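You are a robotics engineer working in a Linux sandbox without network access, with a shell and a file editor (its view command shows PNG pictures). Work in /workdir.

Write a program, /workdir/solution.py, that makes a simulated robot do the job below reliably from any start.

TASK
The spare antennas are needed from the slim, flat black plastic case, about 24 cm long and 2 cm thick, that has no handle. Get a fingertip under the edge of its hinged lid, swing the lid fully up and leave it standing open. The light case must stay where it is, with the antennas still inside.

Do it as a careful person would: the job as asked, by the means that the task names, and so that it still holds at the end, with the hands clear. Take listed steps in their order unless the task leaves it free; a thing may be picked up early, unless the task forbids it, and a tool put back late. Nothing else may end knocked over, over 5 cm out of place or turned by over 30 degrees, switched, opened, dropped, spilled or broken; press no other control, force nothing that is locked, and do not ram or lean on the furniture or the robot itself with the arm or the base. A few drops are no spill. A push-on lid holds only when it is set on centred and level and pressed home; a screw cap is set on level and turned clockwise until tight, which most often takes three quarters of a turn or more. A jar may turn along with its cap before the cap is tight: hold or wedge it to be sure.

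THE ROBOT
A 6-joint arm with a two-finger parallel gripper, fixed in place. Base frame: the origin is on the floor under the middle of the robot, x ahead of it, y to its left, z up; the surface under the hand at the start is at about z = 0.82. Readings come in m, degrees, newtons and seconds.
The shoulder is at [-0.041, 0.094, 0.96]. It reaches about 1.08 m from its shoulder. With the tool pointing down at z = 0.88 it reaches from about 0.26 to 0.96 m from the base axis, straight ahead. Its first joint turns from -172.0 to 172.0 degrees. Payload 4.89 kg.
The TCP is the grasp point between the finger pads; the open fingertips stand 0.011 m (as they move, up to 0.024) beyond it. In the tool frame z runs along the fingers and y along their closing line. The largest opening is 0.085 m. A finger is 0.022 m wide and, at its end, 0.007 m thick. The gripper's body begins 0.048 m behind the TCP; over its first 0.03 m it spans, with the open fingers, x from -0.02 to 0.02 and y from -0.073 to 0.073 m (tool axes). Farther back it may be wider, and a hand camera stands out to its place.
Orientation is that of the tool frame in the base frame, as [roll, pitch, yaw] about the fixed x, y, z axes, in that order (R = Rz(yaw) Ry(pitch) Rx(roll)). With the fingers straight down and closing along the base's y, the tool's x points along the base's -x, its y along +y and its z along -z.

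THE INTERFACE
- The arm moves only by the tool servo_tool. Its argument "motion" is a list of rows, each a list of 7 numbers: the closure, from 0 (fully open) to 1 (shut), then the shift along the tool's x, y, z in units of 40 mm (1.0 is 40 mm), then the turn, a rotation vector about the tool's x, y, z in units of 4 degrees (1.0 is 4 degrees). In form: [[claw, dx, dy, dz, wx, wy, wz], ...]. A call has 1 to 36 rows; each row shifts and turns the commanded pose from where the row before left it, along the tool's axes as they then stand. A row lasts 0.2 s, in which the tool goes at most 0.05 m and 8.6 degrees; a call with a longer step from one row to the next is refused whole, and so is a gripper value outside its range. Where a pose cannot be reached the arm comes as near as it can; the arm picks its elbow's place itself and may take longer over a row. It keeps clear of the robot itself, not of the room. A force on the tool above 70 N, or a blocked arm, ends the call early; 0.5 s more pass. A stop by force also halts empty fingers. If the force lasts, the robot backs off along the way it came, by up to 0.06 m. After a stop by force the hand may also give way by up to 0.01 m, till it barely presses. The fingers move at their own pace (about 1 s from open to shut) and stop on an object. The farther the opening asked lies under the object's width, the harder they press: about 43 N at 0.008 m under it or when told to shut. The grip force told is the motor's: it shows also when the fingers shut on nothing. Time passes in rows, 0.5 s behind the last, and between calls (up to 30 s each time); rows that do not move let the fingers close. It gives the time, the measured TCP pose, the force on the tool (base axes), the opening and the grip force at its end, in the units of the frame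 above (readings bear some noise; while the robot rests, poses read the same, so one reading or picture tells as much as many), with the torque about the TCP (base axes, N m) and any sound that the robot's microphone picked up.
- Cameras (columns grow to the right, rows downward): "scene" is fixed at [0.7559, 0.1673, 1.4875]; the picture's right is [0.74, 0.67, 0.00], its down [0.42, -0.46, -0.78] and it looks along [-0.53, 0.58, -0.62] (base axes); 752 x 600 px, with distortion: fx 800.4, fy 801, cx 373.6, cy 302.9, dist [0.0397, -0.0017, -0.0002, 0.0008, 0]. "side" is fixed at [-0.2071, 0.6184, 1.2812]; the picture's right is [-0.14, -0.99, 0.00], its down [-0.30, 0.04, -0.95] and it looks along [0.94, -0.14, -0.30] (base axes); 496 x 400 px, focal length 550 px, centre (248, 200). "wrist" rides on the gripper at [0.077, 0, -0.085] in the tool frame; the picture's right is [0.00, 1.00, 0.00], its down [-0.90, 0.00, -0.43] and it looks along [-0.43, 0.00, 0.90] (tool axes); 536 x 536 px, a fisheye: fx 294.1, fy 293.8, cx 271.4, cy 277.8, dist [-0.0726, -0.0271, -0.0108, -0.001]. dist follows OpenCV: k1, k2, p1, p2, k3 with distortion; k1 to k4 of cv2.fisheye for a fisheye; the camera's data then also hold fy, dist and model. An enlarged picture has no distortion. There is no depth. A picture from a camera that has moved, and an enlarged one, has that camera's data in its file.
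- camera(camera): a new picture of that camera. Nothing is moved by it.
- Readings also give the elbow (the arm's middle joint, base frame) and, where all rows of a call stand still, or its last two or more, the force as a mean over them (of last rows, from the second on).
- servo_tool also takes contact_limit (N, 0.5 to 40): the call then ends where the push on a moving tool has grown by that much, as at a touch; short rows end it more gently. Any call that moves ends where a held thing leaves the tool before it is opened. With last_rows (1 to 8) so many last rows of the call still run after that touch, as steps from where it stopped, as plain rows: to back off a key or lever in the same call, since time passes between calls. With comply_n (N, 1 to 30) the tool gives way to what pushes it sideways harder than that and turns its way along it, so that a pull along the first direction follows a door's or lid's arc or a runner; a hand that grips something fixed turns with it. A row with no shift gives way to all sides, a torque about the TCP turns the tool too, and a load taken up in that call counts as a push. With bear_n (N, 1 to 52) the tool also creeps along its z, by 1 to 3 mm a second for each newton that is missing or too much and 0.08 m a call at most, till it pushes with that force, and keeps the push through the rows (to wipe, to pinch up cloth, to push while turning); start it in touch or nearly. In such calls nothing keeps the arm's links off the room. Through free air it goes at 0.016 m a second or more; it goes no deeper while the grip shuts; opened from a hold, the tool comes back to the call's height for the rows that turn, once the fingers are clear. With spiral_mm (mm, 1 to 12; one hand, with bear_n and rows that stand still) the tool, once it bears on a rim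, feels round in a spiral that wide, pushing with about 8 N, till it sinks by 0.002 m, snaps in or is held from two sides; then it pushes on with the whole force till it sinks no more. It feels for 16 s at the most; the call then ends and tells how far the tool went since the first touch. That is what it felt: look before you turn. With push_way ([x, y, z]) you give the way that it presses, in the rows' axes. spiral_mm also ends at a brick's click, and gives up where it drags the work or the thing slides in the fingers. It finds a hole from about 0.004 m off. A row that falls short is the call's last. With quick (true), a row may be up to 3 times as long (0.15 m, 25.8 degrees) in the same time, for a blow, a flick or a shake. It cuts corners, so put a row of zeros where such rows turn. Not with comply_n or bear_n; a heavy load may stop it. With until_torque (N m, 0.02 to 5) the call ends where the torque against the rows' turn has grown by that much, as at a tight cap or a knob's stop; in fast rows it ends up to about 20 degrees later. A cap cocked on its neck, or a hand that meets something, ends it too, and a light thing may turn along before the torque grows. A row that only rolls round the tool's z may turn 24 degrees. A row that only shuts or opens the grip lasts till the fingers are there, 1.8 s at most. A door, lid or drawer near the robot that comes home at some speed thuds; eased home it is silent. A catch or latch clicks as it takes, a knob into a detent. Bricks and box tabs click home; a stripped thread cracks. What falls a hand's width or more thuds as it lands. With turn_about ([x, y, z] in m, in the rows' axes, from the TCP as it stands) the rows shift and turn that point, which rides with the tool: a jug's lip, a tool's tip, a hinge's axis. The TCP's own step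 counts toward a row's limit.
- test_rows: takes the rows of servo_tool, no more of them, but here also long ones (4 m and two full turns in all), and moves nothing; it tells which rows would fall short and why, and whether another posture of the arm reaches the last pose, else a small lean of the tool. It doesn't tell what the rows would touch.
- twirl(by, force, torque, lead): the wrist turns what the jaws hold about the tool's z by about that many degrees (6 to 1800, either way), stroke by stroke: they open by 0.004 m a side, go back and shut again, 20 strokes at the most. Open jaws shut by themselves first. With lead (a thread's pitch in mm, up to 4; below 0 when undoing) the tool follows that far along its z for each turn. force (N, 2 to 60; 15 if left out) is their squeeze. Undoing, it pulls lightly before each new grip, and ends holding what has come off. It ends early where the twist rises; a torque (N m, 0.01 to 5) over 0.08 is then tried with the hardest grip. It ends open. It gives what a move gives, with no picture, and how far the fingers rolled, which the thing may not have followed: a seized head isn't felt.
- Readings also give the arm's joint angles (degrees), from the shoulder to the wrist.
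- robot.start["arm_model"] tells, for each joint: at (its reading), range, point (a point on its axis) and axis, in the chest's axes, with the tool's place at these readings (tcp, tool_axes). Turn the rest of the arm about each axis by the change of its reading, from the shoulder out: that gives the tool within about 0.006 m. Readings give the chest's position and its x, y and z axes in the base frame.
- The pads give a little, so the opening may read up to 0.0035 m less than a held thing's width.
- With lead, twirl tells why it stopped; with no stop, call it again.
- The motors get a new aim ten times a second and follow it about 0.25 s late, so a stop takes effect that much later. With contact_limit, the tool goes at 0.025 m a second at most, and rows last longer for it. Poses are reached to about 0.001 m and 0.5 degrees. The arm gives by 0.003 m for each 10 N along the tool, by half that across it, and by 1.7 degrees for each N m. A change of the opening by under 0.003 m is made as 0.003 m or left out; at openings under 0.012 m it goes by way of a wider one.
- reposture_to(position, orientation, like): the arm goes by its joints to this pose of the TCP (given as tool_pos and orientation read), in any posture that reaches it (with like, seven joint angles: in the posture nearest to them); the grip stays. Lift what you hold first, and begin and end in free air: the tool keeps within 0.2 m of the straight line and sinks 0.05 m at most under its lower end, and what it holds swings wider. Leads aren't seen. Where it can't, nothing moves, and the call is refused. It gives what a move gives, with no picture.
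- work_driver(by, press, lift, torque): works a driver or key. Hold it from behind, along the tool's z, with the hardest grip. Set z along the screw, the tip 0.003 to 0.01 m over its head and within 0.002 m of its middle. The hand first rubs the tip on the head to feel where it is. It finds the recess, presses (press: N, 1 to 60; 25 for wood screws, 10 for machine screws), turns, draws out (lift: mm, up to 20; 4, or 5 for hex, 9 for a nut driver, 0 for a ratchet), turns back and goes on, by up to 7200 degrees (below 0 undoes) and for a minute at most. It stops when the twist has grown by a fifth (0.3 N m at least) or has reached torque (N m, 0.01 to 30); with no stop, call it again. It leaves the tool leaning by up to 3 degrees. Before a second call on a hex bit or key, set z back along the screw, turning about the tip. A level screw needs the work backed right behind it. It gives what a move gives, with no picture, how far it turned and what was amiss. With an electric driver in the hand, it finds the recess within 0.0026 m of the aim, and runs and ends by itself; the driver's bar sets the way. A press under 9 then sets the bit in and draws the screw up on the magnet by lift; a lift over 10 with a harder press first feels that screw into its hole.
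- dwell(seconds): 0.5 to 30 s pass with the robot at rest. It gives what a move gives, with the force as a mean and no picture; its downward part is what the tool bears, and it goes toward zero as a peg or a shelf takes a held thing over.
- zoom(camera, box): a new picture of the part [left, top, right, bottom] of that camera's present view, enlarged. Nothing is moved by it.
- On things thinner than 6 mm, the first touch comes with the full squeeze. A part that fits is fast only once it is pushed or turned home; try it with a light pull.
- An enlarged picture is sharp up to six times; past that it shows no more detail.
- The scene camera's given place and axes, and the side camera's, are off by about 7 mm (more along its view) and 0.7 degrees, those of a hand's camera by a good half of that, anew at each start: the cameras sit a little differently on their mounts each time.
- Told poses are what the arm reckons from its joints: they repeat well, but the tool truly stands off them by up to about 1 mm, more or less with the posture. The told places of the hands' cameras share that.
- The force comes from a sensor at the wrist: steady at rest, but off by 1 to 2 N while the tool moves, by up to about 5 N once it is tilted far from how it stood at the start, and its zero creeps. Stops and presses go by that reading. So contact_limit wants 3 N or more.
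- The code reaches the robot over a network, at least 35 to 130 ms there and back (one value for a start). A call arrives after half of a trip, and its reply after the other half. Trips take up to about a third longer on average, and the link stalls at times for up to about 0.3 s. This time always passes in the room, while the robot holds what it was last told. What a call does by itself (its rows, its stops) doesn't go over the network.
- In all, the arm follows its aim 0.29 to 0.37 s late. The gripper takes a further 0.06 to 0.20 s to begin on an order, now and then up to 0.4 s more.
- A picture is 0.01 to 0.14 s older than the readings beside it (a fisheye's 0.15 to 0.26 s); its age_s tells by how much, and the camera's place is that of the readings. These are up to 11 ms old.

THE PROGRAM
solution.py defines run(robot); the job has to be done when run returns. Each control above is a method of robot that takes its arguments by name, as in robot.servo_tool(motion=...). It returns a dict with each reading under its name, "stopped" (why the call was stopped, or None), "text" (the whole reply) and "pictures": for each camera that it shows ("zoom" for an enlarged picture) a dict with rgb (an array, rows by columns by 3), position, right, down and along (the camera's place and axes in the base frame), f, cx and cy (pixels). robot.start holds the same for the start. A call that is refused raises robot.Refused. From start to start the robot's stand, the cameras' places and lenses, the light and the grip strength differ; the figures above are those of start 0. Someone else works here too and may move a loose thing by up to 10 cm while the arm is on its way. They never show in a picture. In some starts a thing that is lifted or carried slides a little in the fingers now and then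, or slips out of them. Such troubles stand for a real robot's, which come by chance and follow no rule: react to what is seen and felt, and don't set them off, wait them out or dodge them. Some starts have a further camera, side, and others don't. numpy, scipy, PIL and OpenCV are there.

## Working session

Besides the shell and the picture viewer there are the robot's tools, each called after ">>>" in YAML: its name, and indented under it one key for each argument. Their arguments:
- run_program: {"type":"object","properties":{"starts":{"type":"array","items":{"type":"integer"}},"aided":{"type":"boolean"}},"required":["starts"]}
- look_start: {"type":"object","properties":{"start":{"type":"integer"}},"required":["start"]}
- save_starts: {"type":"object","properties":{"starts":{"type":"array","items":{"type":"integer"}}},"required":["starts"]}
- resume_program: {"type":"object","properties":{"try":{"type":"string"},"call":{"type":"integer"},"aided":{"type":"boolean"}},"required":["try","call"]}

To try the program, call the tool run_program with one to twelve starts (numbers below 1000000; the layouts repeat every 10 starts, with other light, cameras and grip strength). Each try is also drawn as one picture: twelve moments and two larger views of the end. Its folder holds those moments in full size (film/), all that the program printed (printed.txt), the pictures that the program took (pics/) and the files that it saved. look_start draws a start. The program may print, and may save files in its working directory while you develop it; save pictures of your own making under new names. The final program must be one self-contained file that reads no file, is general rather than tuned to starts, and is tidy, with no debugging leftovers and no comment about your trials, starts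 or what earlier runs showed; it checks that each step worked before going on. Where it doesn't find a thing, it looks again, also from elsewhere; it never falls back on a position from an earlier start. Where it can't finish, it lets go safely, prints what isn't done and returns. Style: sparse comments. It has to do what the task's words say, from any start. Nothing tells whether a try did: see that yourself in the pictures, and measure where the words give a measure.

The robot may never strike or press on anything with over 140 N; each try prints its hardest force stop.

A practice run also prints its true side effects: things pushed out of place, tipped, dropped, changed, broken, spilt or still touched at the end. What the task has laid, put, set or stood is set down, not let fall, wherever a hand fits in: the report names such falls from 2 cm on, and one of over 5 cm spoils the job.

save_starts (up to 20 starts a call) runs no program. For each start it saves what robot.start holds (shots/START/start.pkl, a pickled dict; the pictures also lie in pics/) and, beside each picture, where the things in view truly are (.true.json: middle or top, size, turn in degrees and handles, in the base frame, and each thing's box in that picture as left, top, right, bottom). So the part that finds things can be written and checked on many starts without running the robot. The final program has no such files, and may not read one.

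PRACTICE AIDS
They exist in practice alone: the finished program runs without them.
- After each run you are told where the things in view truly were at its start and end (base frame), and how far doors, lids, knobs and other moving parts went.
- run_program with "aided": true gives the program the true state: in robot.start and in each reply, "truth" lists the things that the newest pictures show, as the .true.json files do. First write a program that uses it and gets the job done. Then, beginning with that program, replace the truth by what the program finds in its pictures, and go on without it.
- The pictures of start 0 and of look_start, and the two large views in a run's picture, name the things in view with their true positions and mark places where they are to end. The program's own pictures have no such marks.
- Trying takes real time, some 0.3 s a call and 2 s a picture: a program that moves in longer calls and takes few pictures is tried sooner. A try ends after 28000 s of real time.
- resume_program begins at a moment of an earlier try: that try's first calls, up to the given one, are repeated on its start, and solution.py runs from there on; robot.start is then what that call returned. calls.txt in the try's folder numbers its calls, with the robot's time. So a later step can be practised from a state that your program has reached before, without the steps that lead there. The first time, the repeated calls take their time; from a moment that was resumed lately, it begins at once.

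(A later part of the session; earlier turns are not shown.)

>>> run_program:
  starts: [31415,92653,589793,238462,643383,279502,884197,169399,375105,820974,944591,307816]

```text
start 31415: the program ran to its end; ended at 68 s after 38 calls; force stops 0; side effects: none; picture: runs/018_start31415/film.png
truly, at the start (base frame, m): antenna case lid middle [0.47, 0.682, 0.895], turned to -0.0 degrees (shut 0.0, open 95.0); dust blower power switch middle [0.401, 0.124, 0.958], turned to -0.0 degrees (shut 0.0, open 50.0); dust blower middle [0.391, 0.216, 0.924], turned -143.0 degrees; dust blower cord middle [0.723, 0.218, 0.832]
truly, at the end (base frame, m): antenna case lid middle [0.49, 0.704, 0.921], turned to 95.0 degrees (shut 0.0, open 95.0); video antenna middle [0.514, 0.648, 0.883], turned 139.0 degrees; antenna case middle [0.472, 0.684, 0.883], turned 49.0 degrees; video antenna middle [0.43, 0.72, 0.883], turned 139.0 degrees; inverter plug middle [0.15, 0.885, 0.95], turned -45.0 degrees; dust blower middle [0.391, 0.216, 0.924], turned -143.0 degrees; inverter cord middle [0.088, 0.777, 0.839]; dust blower power switch middle [0.401, 0.124, 0.958], turned to -0.0 degrees (shut 0.0, open 50.0)
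truly, parts that move: antenna case lid turns from 0 (shut) to 95 (open) degrees: -0 at the start, -0 to 95 on the way, 95 at the end; dust blower power switch turns from 0 (shut) to 50 (open) degrees: -0 at the start, -0 to -0 on the way, -0 at the end
The lid stands open at 95 degrees; the case moved 2 mm.

start 92653: the program ran to its end; ended at 66 s after 38 calls; force stops 0; side effects: none; picture: runs/018_start92653/film.png
truly, at the start (base frame, m): antenna case lid middle [0.506, 0.647, 0.895], turned to -0.0 degrees (shut 0.0, open 95.0); inverter test button middle [-0.021, 0.403, 0.995], slid to -0.0 (shut 0.0, open 0.004); inverter middle [-0.035, 0.488, 0.905], turned 45.0 degrees; inverter cord middle [0.124, 0.741, 0.839]; inverter output lead middle [0.063, 0.758, 0.826]; inverter plug middle [0.186, 0.85, 0.95], turned -45.0 degrees
truly, at the end (base frame, m): antenna case lid middle [0.526, 0.67, 0.921], turned to 95.0 degrees (shut 0.0, open 95.0); video antenna middle [0.549, 0.613, 0.883], turned 139.0 degrees; antenna case middle [0.507, 0.649, 0.883], turned 49.0 degrees; video antenna middle [0.466, 0.686, 0.883], turned 139.0 degrees; inverter plug middle [0.186, 0.85, 0.95], turned -45.0 degrees; inverter test button middle [-0.021, 0.403, 0.995], slid to -0.0 (shut 0.0, open 0.004); inverter cord middle [0.124, 0.741, 0.839]; dust blower middle [0.426, 0.181, 0.924], turned -143.0 degrees
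truly, parts that move: antenna case lid turns from 0 (shut) to 95 (open) degrees: -0 at the start, -0 to 95 on the way, 95 at the end; inverter test button slides from 0 (shut) to 4 (open) mm: -0 at the start, -0 to -0 on the way, -0 at the end
The lid stands open at 94 degrees; the case moved 3 mm.

start 589793: the program ran to its end; ended at 70 s after 38 calls; force stops 0; side effects: none; picture: runs/018_start589793/film.png
truly, at the start (base frame, m): antenna case lid middle [0.505, 0.647, 0.895], turned to -0.0 degrees (shut 0.0, open 95.0); dust blower power switch middle [0.437, 0.089, 0.958], turned to -0.0 degrees (shut 0.0, open 50.0); dust blower middle [0.426, 0.181, 0.924], turned -143.0 degrees; dust blower cord middle [0.758, 0.183, 0.832]
truly, at the end (base frame, m): antenna case lid middle [0.525, 0.67, 0.921], turned to 95.0 degrees (shut 0.0, open 95.0); video antenna middle [0.549, 0.613, 0.883], turned 139.0 degrees; antenna case middle [0.507, 0.649, 0.883], turned 49.0 degrees; video antenna middle [0.466, 0.685, 0.883], turned 139.0 degrees; inverter plug middle [0.185, 0.85, 0.95], turned -45.0 degrees; inverter test button middle [-0.021, 0.403, 0.995], slid to -0.0 (shut 0.0, open 0.004); dust blower middle [0.426, 0.181, 0.924], turned -143.0 degrees; inverter cord middle [0.124, 0.741, 0.839]
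truly, parts that move: antenna case lid turns from 0 (shut) to 95 (open) degrees: -0 at the start, -0 to 95 on the way, 95 at the end; dust blower power switch turns from 0 (shut) to 50 (open) degrees: -0 at the start, -0 to -0 on the way, -0 at the end; inverter test button slides from 0 (shut) to 4 (open) mm: -0 at the start, -0 to -0 on the way, -0 at the end
The lid stands open at 95 degrees; the case moved 2 mm.

start 238462: the program ran to its end; ended at 69 s after 38 calls; force stops 0; side effects: none; picture: runs/018_start238462/film.png
truly, at the start (base frame, m): antenna case lid middle [0.47, 0.682, 0.895], turned to -0.0 degrees (shut 0.0, open 95.0); dust blower power switch middle [0.401, 0.124, 0.958], turned to -0.0 degrees (shut 0.0, open 50.0); dust blower middle [0.391, 0.216, 0.924], turned -143.0 degrees; dust blower cord middle [0.723, 0.218, 0.832]; dust blower plug middle [0.887, 0.25, 0.93], turned -45.0 degrees; antenna case middle [0.471, 0.683, 0.883], turned 49.0 degrees
truly, at the end (base frame, m): antenna case lid middle [0.491, 0.705, 0.921], turned to 95.0 degrees (shut 0.0, open 95.0); video antenna middle [0.514, 0.649, 0.883], turned 139.0 degrees; antenna case middle [0.473, 0.685, 0.883], turned 49.0 degrees; video antenna middle [0.431, 0.721, 0.883], turned 139.0 degrees; inverter plug middle [0.15, 0.885, 0.95], turned -45.0 degrees; dust blower middle [0.391, 0.216, 0.924], turned -143.0 degrees; inverter cord middle [0.088, 0.777, 0.839]; dust blower power switch middle [0.401, 0.124, 0.958], turned to -0.0 degrees (shut 0.0, open 50.0)
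truly, parts that move: antenna case lid turns from 0 (shut) to 95 (open) degrees: -0 at the start, -0 to 95 on the way, 95 at the end; dust blower power switch turns from 0 (shut) to 50 (open) degrees: -0 at the start, -0 to -0 on the way, -0 at the end
The lid stands open at 95 degrees; the case moved 3 mm.

start 643383: the program ran to its end; ended at 65 s after 38 calls; force stops 0; side effects: none; picture: runs/018_start643383/film.png
truly, at the start (base frame, m): antenna case lid middle [0.506, 0.647, 0.895], turned to -0.0 degrees (shut 0.0, open 95.0); antenna case middle [0.506, 0.648, 0.883], turned 49.0 degrees; dust blower power switch middle [0.437, 0.088, 0.958], turned to -0.0 degrees (shut 0.0, open 50.0); dust blower middle [0.426, 0.181, 0.924], turned -143.0 degrees; inverter middle [-0.035, 0.488, 0.905], turned 45.0 degrees
truly, at the end (base frame, m): antenna case lid middle [0.525, 0.669, 0.921], turned to 95.0 degrees (shut 0.0, open 95.0); video antenna middle [0.549, 0.613, 0.883], turned 139.0 degrees; antenna case middle [0.507, 0.649, 0.883], turned 49.0 degrees; video antenna middle [0.466, 0.685, 0.883], turned 139.0 degrees; inverter plug middle [0.186, 0.85, 0.95], turned -45.0 degrees; dust blower middle [0.426, 0.181, 0.924], turned -143.0 degrees; inverter cord middle [0.124, 0.741, 0.839]
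truly, parts that move: antenna case lid turns from 0 (shut) to 95 (open) degrees: -0 at the start, -0 to 95 on the way, 95 at the end; dust blower power switch turns from 0 (shut) to 50 (open) degrees: -0 at the start, -0 to -0 on the way, -0 at the end
The lid stands open at 94 degrees; the case moved 2 mm.

start 279502: the program ran to its end; ended at 68 s after 38 calls; force stops 0; side effects: none; picture: runs/018_start279502/film.png
truly, at the start (base frame, m): antenna case lid middle [0.47, 0.682, 0.895], turned to -0.0 degrees (shut 0.0, open 95.0); dust blower power switch middle [0.401, 0.124, 0.958], turned to -0.0 degrees (shut 0.0, open 50.0); dust blower middle [0.391, 0.216, 0.924], turned -143.0 degrees; dust blower cord middle [0.723, 0.218, 0.832]; dust blower plug middle [0.887, 0.25, 0.93], turned -45.0 degrees
truly, at the end (base frame, m): antenna case lid middle [0.491, 0.706, 0.921], turned to 95.0 degrees (shut 0.0, open 95.0); video antenna middle [0.514, 0.649, 0.883], turned 139.0 degrees; antenna case middle [0.473, 0.685, 0.883], turned 49.0 degrees; video antenna middle [0.431, 0.721, 0.883], turned 139.0 degrees; inverter plug middle [0.15, 0.885, 0.95], turned -45.0 degrees; inverter test button middle [-0.056, 0.438, 0.995], slid to -0.0 (shut 0.0, open 0.004); dust blower middle [0.391, 0.216, 0.924], turned -143.0 degrees; inverter cord middle [0.088, 0.777, 0.839]; dust blower power switch middle [0.401, 0.124, 0.958], turned to -0.0 degrees (shut 0.0, open 50.0)
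truly, parts that move: antenna case lid turns from 0 (shut) to 95 (open) degrees: -0 at the start, -0 to 95 on the way, 95 at the end; dust blower power switch turns from 0 (shut) to 50 (open) degrees: -0 at the start, -0 to -0 on the way, -0 at the end; inverter test button slides from 0 (shut) to 4 (open) mm: -0 at the start, -0 to -0 on the way, -0 at the end
The lid stands open at 95 degrees; the case moved 3 mm.

start 884197: the program ran to its end; ended at 70 s after 38 calls; force stops 0; side effects: none; picture: runs/018_start884197/film.png
truly, at the start (base frame, m): antenna case lid middle [0.435, 0.717, 0.895], turned to -0.0 degrees (shut 0.0, open 95.0); dust blower power switch middle [0.366, 0.159, 0.958], turned to -0.0 degrees (shut 0.0, open 50.0); dust blower middle [0.356, 0.252, 0.924], turned -143.0 degrees; dust blower cord middle [0.687, 0.254, 0.832]
truly, at the end (base frame, m): antenna case lid middle [0.456, 0.742, 0.921], turned to 95.0 degrees (shut 0.0, open 95.0); video antenna middle [0.48, 0.686, 0.883], turned 139.0 degrees; antenna case middle [0.438, 0.722, 0.883], turned 49.0 degrees; video antenna middle [0.397, 0.757, 0.883], turned 139.0 degrees; inverter plug middle [0.115, 0.921, 0.95], turned -45.0 degrees; inverter test button middle [-0.092, 0.474, 0.995], slid to -0.0 (shut 0.0, open 0.004); dust blower middle [0.356, 0.252, 0.924], turned -143.0 degrees; inverter cord middle [0.053, 0.812, 0.839]; dust blower power switch middle [0.366, 0.159, 0.958], turned to -0.0 degrees (shut 0.0, open 50.0)
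truly, parts that move: antenna case lid turns from 0 (shut) to 95 (open) degrees: -0 at the start, -0 to 95 on the way, 95 at the end; dust blower power switch turns from 0 (shut) to 50 (open) degrees: -0 at the start, -0 to -0 on the way, -0 at the end; inverter test button slides from 0 (shut) to 4 (open) mm: -0 at the start, -0 to -0 on the way, -0 at the end
The lid stands open at 94 degrees; the case moved 5 mm.

start 169399: the program ran to its end; ended at 65 s after 38 calls; force stops 0; side effects: none; picture: runs/018_start169399/film.png
truly, at the start (base frame, m): antenna case lid middle [0.505, 0.647, 0.895], turned to -0.0 degrees (shut 0.0, open 95.0); inverter test button middle [-0.021, 0.403, 0.995], slid to -0.0 (shut 0.0, open 0.004); inverter middle [-0.035, 0.488, 0.905], turned 45.0 degrees; inverter plug middle [0.185, 0.85, 0.95], turned -45.0 degrees; inverter cord middle [0.124, 0.741, 0.839]; inverter output lead middle [0.062, 0.758, 0.826]; antenna case middle [0.506, 0.648, 0.883], turned 49.0 degrees
truly, at the end (base frame, m): antenna case lid middle [0.525, 0.669, 0.921], turned to 94.2 degrees (shut 0.0, open 95.0); video antenna middle [0.549, 0.613, 0.883], turned 139.0 degrees; antenna case middle [0.507, 0.649, 0.883], turned 49.0 degrees; video antenna middle [0.466, 0.685, 0.883], turned 139.0 degrees; inverter plug middle [0.185, 0.85, 0.95], turned -45.0 degrees; dust blower middle [0.426, 0.181, 0.924], turned -143.0 degrees; inverter cord middle [0.124, 0.741, 0.839]
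truly, parts that move: antenna case lid turns from 0 (shut) to 95 (open) degrees: -0 at the start, -0 to 94.2 on the way, 94.2 at the end; inverter test button slides from 0 (shut) to 4 (open) mm: -0 at the start, -0 to -0 on the way, -0 at the end; dust blower power switch turns from 0 (shut) to 50 (open) degrees: -0 at the start, -0 to -0 on the way, -0 at the end
The lid stands open at 94 degrees; the case moved 3 mm.

start 375105: the program ran to its end; ended at 65 s after 38 calls; force stops 0; side effects: none; picture: runs/018_start375105/film.png
truly, at the start (base frame, m): antenna case lid middle [0.47, 0.682, 0.895], turned to -0.0 degrees (shut 0.0, open 95.0); inverter test button middle [-0.056, 0.438, 0.995], slid to -0.0 (shut 0.0, open 0.004); inverter middle [-0.071, 0.523, 0.905], turned 45.0 degrees
truly, at the end (base frame, m): antenna case lid middle [0.49, 0.704, 0.921], turned to 93.9 degrees (shut 0.0, open 95.0); video antenna middle [0.513, 0.648, 0.883], turned 139.0 degrees; antenna case middle [0.472, 0.684, 0.883], turned 49.0 degrees; video antenna middle [0.431, 0.72, 0.883], turned 139.0 degrees; inverter plug middle [0.15, 0.885, 0.95], turned -45.0 degrees; inverter test button middle [-0.056, 0.438, 0.995], slid to -0.0 (shut 0.0, open 0.004); dust blower middle [0.391, 0.216, 0.924], turned -143.0 degrees; inverter cord middle [0.088, 0.777, 0.839]; dust blower power switch middle [0.401, 0.124, 0.958], turned to -0.0 degrees (shut 0.0, open 50.0)
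truly, parts that move: antenna case lid turns from 0 (shut) to 95 (open) degrees: -0 at the start, -0 to 93.9 on the way, 93.9 at the end; inverter test button slides from 0 (shut) to 4 (open) mm: -0 at the start, -0 to -0 on the way, -0 at the end; dust blower power switch turns from 0 (shut) to 50 (open) degrees: -0 at the start, -0 to -0 on the way, -0 at the end
The lid stands open at 94 degrees; the case moved 2 mm.

start 820974: the program ran to its end; ended at 68 s after 38 calls; force stops 0; side effects: none; picture: runs/018_start820974/film.png
truly, at the start (base frame, m): antenna case lid middle [0.435, 0.717, 0.895], turned to -0.0 degrees (shut 0.0, open 95.0); inverter test button middle [-0.092, 0.474, 0.995], slid to -0.0 (shut 0.0, open 0.004); inverter middle [-0.106, 0.559, 0.905], turned 45.0 degrees; dust blower middle [0.356, 0.252, 0.924], turned -143.0 degrees
truly, at the end (base frame, m): antenna case lid middle [0.455, 0.742, 0.921], turned to 95.0 degrees (shut 0.0, open 95.0); video antenna middle [0.479, 0.685, 0.883], turned 139.0 degrees; antenna case middle [0.437, 0.721, 0.883], turned 49.0 degrees; video antenna middle [0.396, 0.757, 0.883], turned 139.0 degrees; inverter plug middle [0.115, 0.921, 0.95], turned -45.0 degrees; inverter test button middle [-0.092, 0.474, 0.995], slid to -0.0 (shut 0.0, open 0.004); dust blower middle [0.356, 0.252, 0.924], turned -143.0 degrees; inverter cord middle [0.053, 0.812, 0.839]
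truly, parts that move: antenna case lid turns from 0 (shut) to 95 (open) degrees: -0 at the start, -0 to 95 on the way, 95 at the end; inverter test button slides from 0 (shut) to 4 (open) mm: -0 at the start, -0 to -0 on the way, -0 at the end
The lid stands open at 95 degrees; the case moved 4 mm.

start 944591: the program ran to its end; ended at 67 s after 38 calls; force stops 0; side effects: none; picture: runs/018_start944591/film.png
truly, at the start (base frame, m): antenna case lid middle [0.435, 0.717, 0.895], turned to -0.0 degrees (shut 0.0, open 95.0); dust blower power switch middle [0.366, 0.159, 0.958], turned to -0.0 degrees (shut 0.0, open 50.0); dust blower middle [0.356, 0.252, 0.924], turned -143.0 degrees
truly, at the end (base frame, m): antenna case lid middle [0.454, 0.74, 0.921], turned to 95.0 degrees (shut 0.0, open 95.0); video antenna middle [0.478, 0.683, 0.883], turned 139.0 degrees; antenna case middle [0.437, 0.719, 0.883], turned 49.0 degrees; video antenna middle [0.395, 0.755, 0.883], turned 139.0 degrees; inverter plug middle [0.115, 0.921, 0.95], turned -45.0 degrees; dust blower middle [0.356, 0.252, 0.924], turned -143.0 degrees; inverter cord middle [0.053, 0.812, 0.839]
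truly, parts that move: antenna case lid turns from 0 (shut) to 95 (open) degrees: -0 at the start, -0 to 95 on the way, 95 at the end; dust blower power switch turns from 0 (shut) to 50 (open) degrees: -0 at the start, -0 to -0 on the way, -0 at the end
The lid stands open at 94 degrees; the case moved 2 mm.

start 307816: the program ran to its end; ended at 69 s after 38 calls; force stops 0; side effects: none; picture: runs/018_start307816/film.png
truly, at the start (base frame, m): antenna case lid middle [0.506, 0.647, 0.895], turned to -0.0 degrees (shut 0.0, open 95.0); dust blower power switch middle [0.437, 0.088, 0.958], turned to -0.0 degrees (shut 0.0, open 50.0); dust blower middle [0.426, 0.181, 0.924], turned -143.0 degrees; inverter middle [-0.035, 0.488, 0.905], turned 45.0 degrees; antenna case middle [0.506, 0.648, 0.883], turned 49.0 degrees
truly, at the end (base frame, m): antenna case lid middle [0.526, 0.67, 0.921], turned to 95.0 degrees (shut 0.0, open 95.0); video antenna middle [0.55, 0.613, 0.883], turned 139.0 degrees; antenna case middle [0.508, 0.649, 0.883], turned 49.0 degrees; video antenna middle [0.466, 0.685, 0.883], turned 139.0 degrees; inverter plug middle [0.186, 0.85, 0.95], turned -45.0 degrees; dust blower middle [0.426, 0.181, 0.924], turned -143.0 degrees; inverter cord middle [0.124, 0.741, 0.839]; dust blower power switch middle [0.437, 0.088, 0.958], turned to -0.0 degrees (shut 0.0, open 50.0)
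truly, parts that move: antenna case lid turns from 0 (shut) to 95 (open) degrees: -0 at the start, -0 to 95 on the way, 95 at the end; dust blower power switch turns from 0 (shut) to 50 (open) degrees: -0 at the start, -0 to -0 on the way, -0 at the end
The lid stands open at 95 degrees; the case moved 2 mm.
```

View /workdir/runs/018_start884197/film.png

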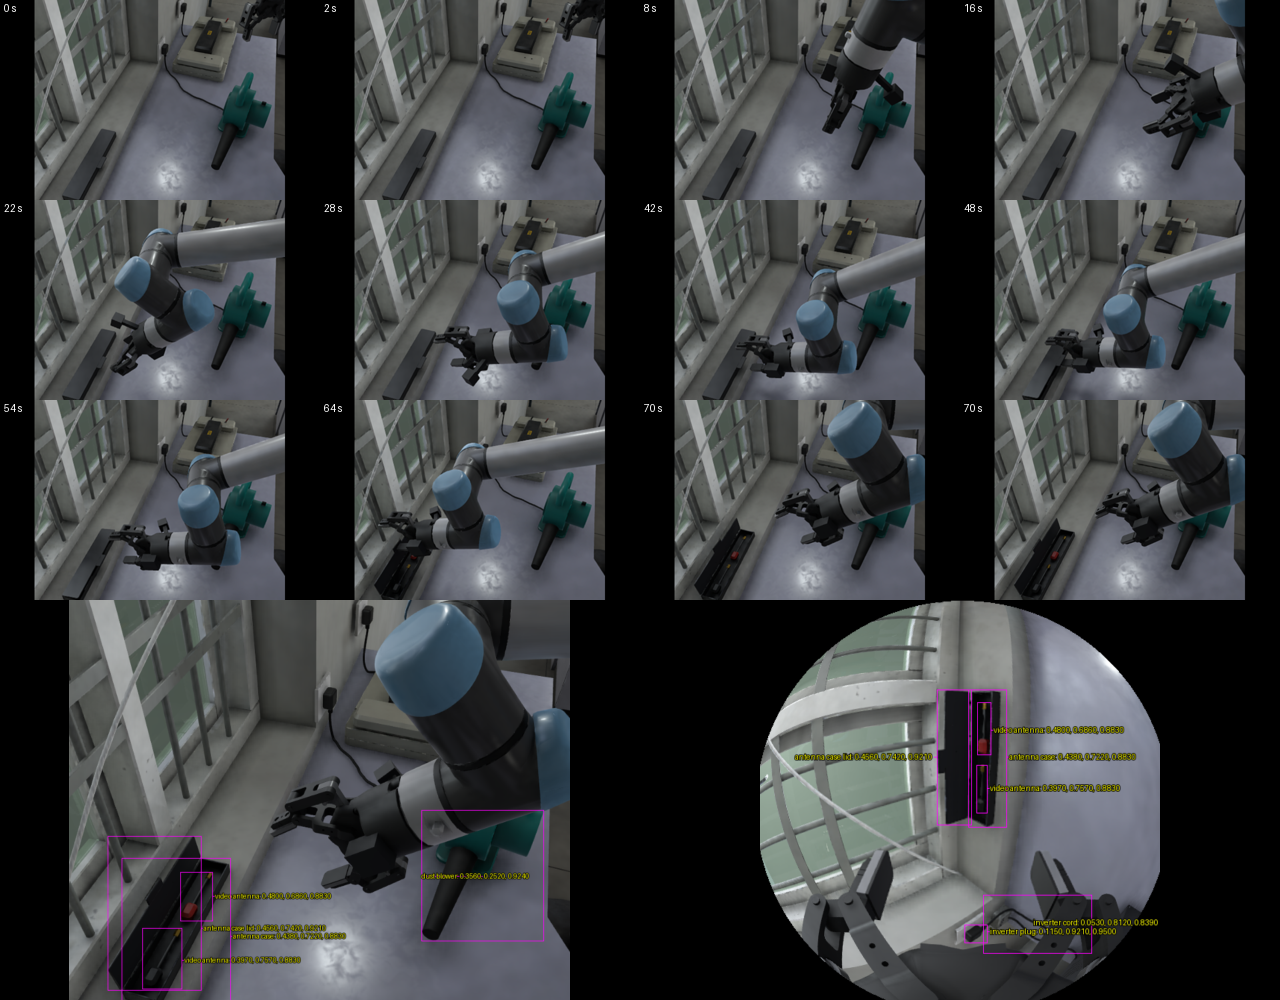

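>>> run_program:
  starts: [406286,208998,628034,825342,117067,982148,86513,282306,647093,844609,550582,231725]

```text
start 406286: the program ran to its end; ended at 68 s after 38 calls; force stops 0; side effects: none; picture: runs/019_start406286/film.png
truly, at the start (base frame, m): antenna case lid middle [0.506, 0.647, 0.895], turned to -0.0 degrees (shut 0.0, open 95.0); dust blower power switch middle [0.437, 0.088, 0.958], turned to -0.0 degrees (shut 0.0, open 50.0); dust blower middle [0.426, 0.181, 0.924], turned -143.0 degrees; dust blower cord middle [0.758, 0.183, 0.832]
truly, at the end (base frame, m): antenna case lid middle [0.526, 0.67, 0.921], turned to 95.0 degrees (shut 0.0, open 95.0); video antenna middle [0.549, 0.613, 0.883], turned 139.0 degrees; antenna case middle [0.508, 0.649, 0.883], turned 49.0 degrees; video antenna middle [0.466, 0.685, 0.883], turned 139.0 degrees; inverter plug middle [0.186, 0.85, 0.95], turned -45.0 degrees; dust blower middle [0.426, 0.181, 0.924], turned -143.0 degrees; inverter cord middle [0.124, 0.741, 0.839]; dust blower power switch middle [0.437, 0.088, 0.958], turned to -0.0 degrees (shut 0.0, open 50.0)
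truly, parts that move: antenna case lid turns from 0 (shut) to 95 (open) degrees: -0 at the start, -0 to 95 on the way, 95 at the end; dust blower power switch turns from 0 (shut) to 50 (open) degrees: -0 at the start, -0 to -0 on the way, -0 at the end
The lid stands open at 94 degrees; the case moved 3 mm.

start 208998: the program ran to its end; ended at 68 s after 38 calls; force stops 0; side effects: none; picture: runs/019_start208998/film.png
truly, at the start (base frame, m): antenna case lid middle [0.47, 0.682, 0.895], turned to -0.0 degrees (shut 0.0, open 95.0); dust blower power switch middle [0.401, 0.124, 0.958], turned to -0.0 degrees (shut 0.0, open 50.0); dust blower middle [0.391, 0.216, 0.924], turned -143.0 degrees
truly, at the end (base frame, m): antenna case lid middle [0.49, 0.704, 0.921], turned to 94.0 degrees (shut 0.0, open 95.0); video antenna middle [0.513, 0.648, 0.883], turned 139.0 degrees; antenna case middle [0.472, 0.684, 0.883], turned 49.0 degrees; video antenna middle [0.431, 0.721, 0.883], turned 139.0 degrees; inverter plug middle [0.15, 0.885, 0.95], turned -45.0 degrees; inverter test button middle [-0.056, 0.438, 0.995], slid to -0.0 (shut 0.0, open 0.004); dust blower middle [0.391, 0.216, 0.924], turned -143.0 degrees; inverter cord middle [0.088, 0.777, 0.839]; dust blower power switch middle [0.401, 0.124, 0.958], turned to -0.0 degrees (shut 0.0, open 50.0)
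truly, parts that move: antenna case lid turns from 0 (shut) to 95 (open) degrees: -0 at the start, -0 to 94 on the way, 94 at the end; dust blower power switch turns from 0 (shut) to 50 (open) degrees: -0 at the start, -0 to -0 on the way, -0 at the end; inverter test button slides from 0 (shut) to 4 (open) mm: -0 at the start, -0 to -0 on the way, -0 at the end
The lid stands open at 94 degrees; the case moved 2 mm.

start 628034: the program ran to its end; ended at 65 s after 38 calls; force stops 0; side effects: none; picture: runs/019_start628034/film.png
truly, at the start (base frame, m): antenna case lid middle [0.435, 0.717, 0.895], turned to -0.0 degrees (shut 0.0, open 95.0); inverter test button middle [-0.092, 0.474, 0.995], slid to -0.0 (shut 0.0, open 0.004); inverter middle [-0.106, 0.559, 0.905], turned 45.0 degrees; dust blower power switch middle [0.366, 0.159, 0.958], turned to -0.0 degrees (shut 0.0, open 50.0); dust blower middle [0.356, 0.252, 0.924], turned -143.0 degrees
truly, at the end (base frame, m): antenna case lid middle [0.455, 0.741, 0.921], turned to 95.0 degrees (shut 0.0, open 95.0); video antenna middle [0.479, 0.684, 0.883], turned 139.0 degrees; antenna case middle [0.437, 0.72, 0.883], turned 49.0 degrees; video antenna middle [0.395, 0.756, 0.883], turned 139.0 degrees; inverter plug middle [0.115, 0.921, 0.95], turned -45.0 degrees; inverter test button middle [-0.092, 0.474, 0.995], slid to -0.0 (shut 0.0, open 0.004); dust blower middle [0.356, 0.252, 0.924], turned -143.0 degrees; dust blower power switch middle [0.366, 0.159, 0.958], turned to -0.0 degrees (shut 0.0, open 50.0); inverter cord middle [0.053, 0.812, 0.839]
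truly, parts that move: antenna case lid turns from 0 (shut) to 95 (open) degrees: -0 at the start, -0 to 95 on the way, 95 at the end; inverter test button slides from 0 (shut) to 4 (open) mm: -0 at the start, -0 to -0 on the way, -0 at the end; dust blower power switch turns from 0 (shut) to 50 (open) degrees: -0 at the start, -0 to -0 on the way, -0 at the end
The lid stands open at 95 degrees; the case moved 3 mm.

start 825342: the program ran to its end; ended at 67 s after 38 calls; force stops 0; side effects: none; picture: runs/019_start825342/film.png
truly, at the start (base frame, m): antenna case lid middle [0.47, 0.682, 0.895], turned to -0.0 degrees (shut 0.0, open 95.0); dust blower power switch middle [0.401, 0.124, 0.958], turned to -0.0 degrees (shut 0.0, open 50.0); dust blower middle [0.391, 0.216, 0.924], turned -143.0 degrees; antenna case middle [0.471, 0.683, 0.883], turned 49.0 degrees
truly, at the end (base frame, m): antenna case lid middle [0.491, 0.706, 0.921], turned to 95.0 degrees (shut 0.0, open 95.0); video antenna middle [0.514, 0.649, 0.883], turned 139.0 degrees; antenna case middle [0.473, 0.685, 0.883], turned 49.0 degrees; video antenna middle [0.432, 0.722, 0.883], turned 139.0 degrees; inverter plug middle [0.15, 0.885, 0.95], turned -45.0 degrees; dust blower middle [0.391, 0.216, 0.924], turned -143.0 degrees; inverter cord middle [0.088, 0.777, 0.839]
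truly, parts that move: antenna case lid turns from 0 (shut) to 95 (open) degrees: -0 at the start, -0 to 95 on the way, 95 at the end; dust blower power switch turns from 0 (shut) to 50 (open) degrees: -0 at the start, -0 to -0 on the way, -0 at the end
The lid stands open at 95 degrees; the case moved 4 mm.

start 117067: the program ran to its end; ended at 67 s after 38 calls; force stops 0; side effects: none; picture: runs/019_start117067/film.png
truly, at the start (base frame, m): antenna case lid middle [0.435, 0.717, 0.895], turned to -0.0 degrees (shut 0.0, open 95.0); inverter test button middle [-0.092, 0.474, 0.995], slid to -0.0 (shut 0.0, open 0.004); inverter middle [-0.106, 0.559, 0.905], turned 45.0 degrees
truly, at the end (base frame, m): antenna case lid middle [0.454, 0.74, 0.921], turned to 94.6 degrees (shut 0.0, open 95.0); video antenna middle [0.478, 0.684, 0.883], turned 139.0 degrees; antenna case middle [0.437, 0.72, 0.883], turned 49.0 degrees; video antenna middle [0.395, 0.756, 0.883], turned 139.0 degrees; inverter plug middle [0.115, 0.921, 0.95], turned -45.0 degrees; dust blower middle [0.356, 0.252, 0.924], turned -143.0 degrees; inverter cord middle [0.053, 0.812, 0.839]; dust blower power switch middle [0.366, 0.159, 0.958], turned to -0.0 degrees (shut 0.0, open 50.0)
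truly, parts that move: antenna case lid turns from 0 (shut) to 95 (open) degrees: -0 at the start, -0 to 94.6 on the way, 94.6 at the end; inverter test button slides from 0 (shut) to 4 (open) mm: -0 at the start, -0 to -0 on the way, -0 at the end; dust blower power switch turns from 0 (shut) to 50 (open) degrees: -0 at the start, -0 to -0 on the way, -0 at the end
The lid stands open at 94 degrees; the case moved 2 mm.

start 982148: the program ran to its end; ended at 65 s after 38 calls; force stops 0; side effects: none; picture: runs/019_start982148/film.png
truly, at the start (base frame, m): antenna case lid middle [0.47, 0.682, 0.895], turned to -0.0 degrees (shut 0.0, open 95.0); dust blower power switch middle [0.401, 0.124, 0.958], turned to -0.0 degrees (shut 0.0, open 50.0); dust blower middle [0.391, 0.216, 0.924], turned -143.0 degrees; dust blower cord middle [0.723, 0.218, 0.832]; antenna case middle [0.471, 0.683, 0.883], turned 49.0 degrees
truly, at the end (base frame, m): antenna case lid middle [0.491, 0.706, 0.921], turned to 95.0 degrees (shut 0.0, open 95.0); video antenna middle [0.515, 0.649, 0.883], turned 139.0 degrees; antenna case middle [0.473, 0.685, 0.883], turned 49.0 degrees; video antenna middle [0.432, 0.721, 0.883], turned 139.0 degrees; inverter plug middle [0.15, 0.885, 0.95], turned -45.0 degrees; dust blower middle [0.391, 0.216, 0.924], turned -143.0 degrees; inverter cord middle [0.088, 0.777, 0.839]
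truly, parts that move: antenna case lid turns from 0 (shut) to 95 (open) degrees: -0 at the start, -0 to 95 on the way, 95 at the end; dust blower power switch turns from 0 (shut) to 50 (open) degrees: -0 at the start, -0 to -0 on the way, -0 at the end
The lid stands open at 95 degrees; the case moved 4 mm.

start 86513: the program ran to its end; ended at 68 s after 38 calls; force stops 0; side effects: none; picture: runs/019_start86513/film.png
truly, at the start (base frame, m): antenna case lid middle [0.506, 0.647, 0.895], turned to -0.0 degrees (shut 0.0, open 95.0); inverter test button middle [-0.021, 0.403, 0.995], slid to -0.0 (shut 0.0, open 0.004); inverter middle [-0.035, 0.488, 0.905], turned 45.0 degrees; inverter cord middle [0.124, 0.741, 0.839]; inverter output lead middle [0.063, 0.758, 0.826]
truly, at the end (base frame, m): antenna case lid middle [0.526, 0.67, 0.921], turned to 95.0 degrees (shut 0.0, open 95.0); video antenna middle [0.549, 0.613, 0.883], turned 139.0 degrees; antenna case middle [0.508, 0.649, 0.883], turned 49.0 degrees; video antenna middle [0.466, 0.685, 0.883], turned 139.0 degrees; inverter plug middle [0.186, 0.85, 0.95], turned -45.0 degrees; inverter test button middle [-0.021, 0.403, 0.995], slid to -0.0 (shut 0.0, open 0.004); dust blower middle [0.426, 0.181, 0.924], turned -143.0 degrees; inverter cord middle [0.124, 0.741, 0.839]; dust blower power switch middle [0.437, 0.088, 0.958], turned to -0.0 degrees (shut 0.0, open 50.0)
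truly, parts that move: antenna case lid turns from 0 (shut) to 95 (open) degrees: -0 at the start, -0 to 95 on the way, 95 at the end; inverter test button slides from 0 (shut) to 4 (open) mm: -0 at the start, -0 to -0 on the way, -0 at the end; dust blower power switch turns from 0 (shut) to 50 (open) degrees: -0 at the start, -0 to -0 on the way, -0 at the end
The lid stands open at 95 degrees; the case moved 3 mm.

start 282306: the program ran to its end; ended at 68 s after 38 calls; force stops 0; side effects: none; picture: runs/019_start282306/film.png
truly, at the start (base frame, m): antenna case lid middle [0.506, 0.647, 0.895], turned to -0.0 degrees (shut 0.0, open 95.0); dust blower power switch middle [0.437, 0.088, 0.958], turned to -0.0 degrees (shut 0.0, open 50.0); dust blower middle [0.426, 0.181, 0.924], turned -143.0 degrees; dust blower cord middle [0.758, 0.183, 0.832]; dust blower plug middle [0.922, 0.215, 0.93], turned -45.0 degrees
truly, at the end (base frame, m): antenna case lid middle [0.526, 0.67, 0.921], turned to 95.0 degrees (shut 0.0, open 95.0); video antenna middle [0.549, 0.613, 0.883], turned 139.0 degrees; antenna case middle [0.508, 0.649, 0.883], turned 49.0 degrees; video antenna middle [0.466, 0.685, 0.883], turned 139.0 degrees; inverter plug middle [0.186, 0.85, 0.95], turned -45.0 degrees; inverter test button middle [-0.021, 0.403, 0.995], slid to -0.0 (shut 0.0, open 0.004); dust blower middle [0.426, 0.181, 0.924], turned -143.0 degrees; inverter cord middle [0.124, 0.741, 0.839]; dust blower power switch middle [0.437, 0.088, 0.958], turned to -0.0 degrees (shut 0.0, open 50.0)
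truly, parts that move: antenna case lid turns from 0 (shut) to 95 (open) degrees: -0 at the start, -0 to 95 on the way, 95 at the end; dust blower power switch turns from 0 (shut) to 50 (open) degrees: -0 at the start, -0 to -0 on the way, -0 at the end; inverter test button slides from 0 (shut) to 4 (open) mm: -0 at the start, -0 to -0 on the way, -0 at the end
The lid stands open at 95 degrees; the case moved 2 mm.

start 647093: the program ran to its end; ended at 67 s after 38 calls; force stops 0; side effects: none; picture: runs/019_start647093/film.png
truly, at the start (base frame, m): antenna case lid middle [0.506, 0.647, 0.895], turned to -0.0 degrees (shut 0.0, open 95.0); inverter test button middle [-0.021, 0.403, 0.995], slid to -0.0 (shut 0.0, open 0.004); inverter plug middle [0.186, 0.85, 0.95], turned -45.0 degrees; inverter middle [-0.035, 0.488, 0.905], turned 45.0 degrees; inverter cord middle [0.124, 0.741, 0.839]; inverter output lead middle [0.063, 0.758, 0.826]; antenna case middle [0.506, 0.648, 0.883], turned 49.0 degrees
truly, at the end (base frame, m): antenna case lid middle [0.525, 0.669, 0.921], turned to 94.9 degrees (shut 0.0, open 95.0); video antenna middle [0.549, 0.612, 0.883], turned 139.0 degrees; antenna case middle [0.507, 0.648, 0.883], turned 49.0 degrees; video antenna middle [0.466, 0.685, 0.883], turned 139.0 degrees; inverter plug middle [0.186, 0.85, 0.95], turned -45.0 degrees; dust blower middle [0.426, 0.181, 0.924], turned -143.0 degrees; inverter cord middle [0.124, 0.741, 0.839]
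truly, parts that move: antenna case lid turns from 0 (shut) to 95 (open) degrees: -0 at the start, -0 to 94.9 on the way, 94.9 at the end; inverter test button slides from 0 (shut) to 4 (open) mm: -0 at the start, -0 to -0 on the way, -0 at the end; dust blower power switch turns from 0 (shut) to 50 (open) degrees: -0 at the start, -0 to -0 on the way, -0 at the end
The lid stands open at 94 degrees; the case moved 1 mm.

start 844609: the program ran to its end; ended at 68 s after 38 calls; force stops 0; side effects: none; picture: runs/019_start844609/film.png
truly, at the start (base frame, m): antenna case lid middle [0.505, 0.647, 0.895], turned to -0.0 degrees (shut 0.0, open 95.0); dust blower power switch middle [0.437, 0.089, 0.958], turned to -0.0 degrees (shut 0.0, open 50.0); dust blower middle [0.426, 0.181, 0.924], turned -143.0 degrees
truly, at the end (base frame, m): antenna case lid middle [0.525, 0.67, 0.921], turned to 95.0 degrees (shut 0.0, open 95.0); video antenna middle [0.549, 0.613, 0.883], turned 139.0 degrees; antenna case middle [0.507, 0.649, 0.883], turned 49.0 degrees; video antenna middle [0.466, 0.685, 0.883], turned 139.0 degrees; inverter plug middle [0.185, 0.85, 0.95], turned -45.0 degrees; inverter test button middle [-0.021, 0.403, 0.995], slid to -0.0 (shut 0.0, open 0.004); dust blower middle [0.426, 0.181, 0.924], turned -143.0 degrees; inverter cord middle [0.124, 0.741, 0.839]; dust blower power switch middle [0.437, 0.089, 0.958], turned to -0.0 degrees (shut 0.0, open 50.0)
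truly, parts that move: antenna case lid turns from 0 (shut) to 95 (open) degrees: -0 at the start, -0 to 95 on the way, 95 at the end; dust blower power switch turns from 0 (shut) to 50 (open) degrees: -0 at the start, -0 to -0 on the way, -0 at the end; inverter test button slides from 0 (shut) to 4 (open) mm: -0 at the start, -0 to -0 on the way, -0 at the end
The lid stands open at 94 degrees; the case moved 2 mm.

start 550582: the program ran to its end; ended at 63 s after 38 calls; force stops 0; side effects: none; picture: runs/019_start550582/film.png
truly, at the start (base frame, m): antenna case lid middle [0.47, 0.682, 0.895], turned to -0.0 degrees (shut 0.0, open 95.0); antenna case middle [0.471, 0.683, 0.883], turned 49.0 degrees; inverter test button middle [-0.056, 0.438, 0.995], slid to -0.0 (shut 0.0, open 0.004); dust blower power switch middle [0.401, 0.124, 0.958], turned to -0.0 degrees (shut 0.0, open 50.0); dust blower middle [0.391, 0.216, 0.924], turned -143.0 degrees; inverter middle [-0.071, 0.523, 0.905], turned 45.0 degrees
truly, at the end (base frame, m): antenna case lid middle [0.491, 0.705, 0.921], turned to 95.0 degrees (shut 0.0, open 95.0); video antenna middle [0.515, 0.649, 0.883], turned 139.0 degrees; antenna case middle [0.474, 0.685, 0.883], turned 49.0 degrees; video antenna middle [0.432, 0.721, 0.883], turned 139.0 degrees; inverter plug middle [0.15, 0.885, 0.95], turned -45.0 degrees; dust blower middle [0.391, 0.216, 0.924], turned -143.0 degrees; inverter cord middle [0.088, 0.777, 0.839]
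truly, parts that move: antenna case lid turns from 0 (shut) to 95 (open) degrees: -0 at the start, -0 to 95 on the way, 95 at the end; inverter test button slides from 0 (shut) to 4 (open) mm: -0 at the start, -0 to -0 on the way, -0 at the end; dust blower power switch turns from 0 (shut) to 50 (open) degrees: -0 at the start, -0 to -0 on the way, -0 at the end
The lid stands open at 94 degrees; the case moved 4 mm.

start 231725: the program ran to its end; ended at 67 s after 38 calls; force stops 0; side effects: none; picture: runs/019_start231725/film.png
truly, at the start (base frame, m): antenna case lid middle [0.47, 0.682, 0.895], turned to -0.0 degrees (shut 0.0, open 95.0); dust blower power switch middle [0.401, 0.124, 0.958], turned to -0.0 degrees (shut 0.0, open 50.0); dust blower middle [0.391, 0.216, 0.924], turned -143.0 degrees; inverter middle [-0.071, 0.523, 0.905], turned 45.0 degrees
truly, at the end (base frame, m): antenna case lid middle [0.49, 0.705, 0.921], turned to 94.5 degrees (shut 0.0, open 95.0); video antenna middle [0.513, 0.648, 0.883], turned 139.0 degrees; antenna case middle [0.472, 0.684, 0.883], turned 49.0 degrees; video antenna middle [0.431, 0.72, 0.883], turned 139.0 degrees; inverter plug middle [0.15, 0.885, 0.95], turned -45.0 degrees; dust blower middle [0.391, 0.216, 0.924], turned -143.0 degrees; inverter cord middle [0.088, 0.777, 0.839]; dust blower power switch middle [0.401, 0.124, 0.958], turned to -0.0 degrees (shut 0.0, open 50.0)
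truly, parts that move: antenna case lid turns from 0 (shut) to 95 (open) degrees: -0 at the start, -0 to 94.5 on the way, 94.5 at the end; dust blower power switch turns from 0 (shut) to 50 (open) degrees: -0 at the start, -0 to -0 on the way, -0 at the end
The lid stands open at 94 degrees; the case moved 3 mm.
```

```bash
cd /workdir && cat vis2.py act.py | cmp - solution.py && python3 -m py_compile solution.py && wc -l solution.py && grep -nE "truth|open\(|imwrite|pickle|\.save" solution.py; grep -n "#" solution.py | head -40
```

```text
515 solution.py
13:# Case frame: origin under its middle, x toward the hinge, z up.
14:# A case's state is [x, y, z, yaw, lid angle], in metres and radians.
27:SURE, FAIR = 0.6, 0.42  # matches that identify the case, and that confirm it near a known place
30:ORBIT = np.array([0.57, 0.0, 1.15])  # above the things on the bench and clear of the robot's own body
31:FINGERTIP = np.array([0.0, 0.0425, 0.011])  # inner edge of the lower fingertip, in the tool frame
32:PITCH = 20.0  # a steeper finger tips the case instead of lifting its lid
35:LAG = 3.0  # degrees by which the lid trails the fingertip
37:# Viewpoints: metres ahead of and above the hinge, then the hand's pitch and roll in degrees.
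43:# The open gripper in the tool frame, as boxes that hide things from its camera.
85:            if (point[0], point[2]) != (WIDTH / 2, WALL):  # the slit at the hinge is too fine to see
471:        # A slight pull toward the robot keeps the light case from tipping with its lid.
```

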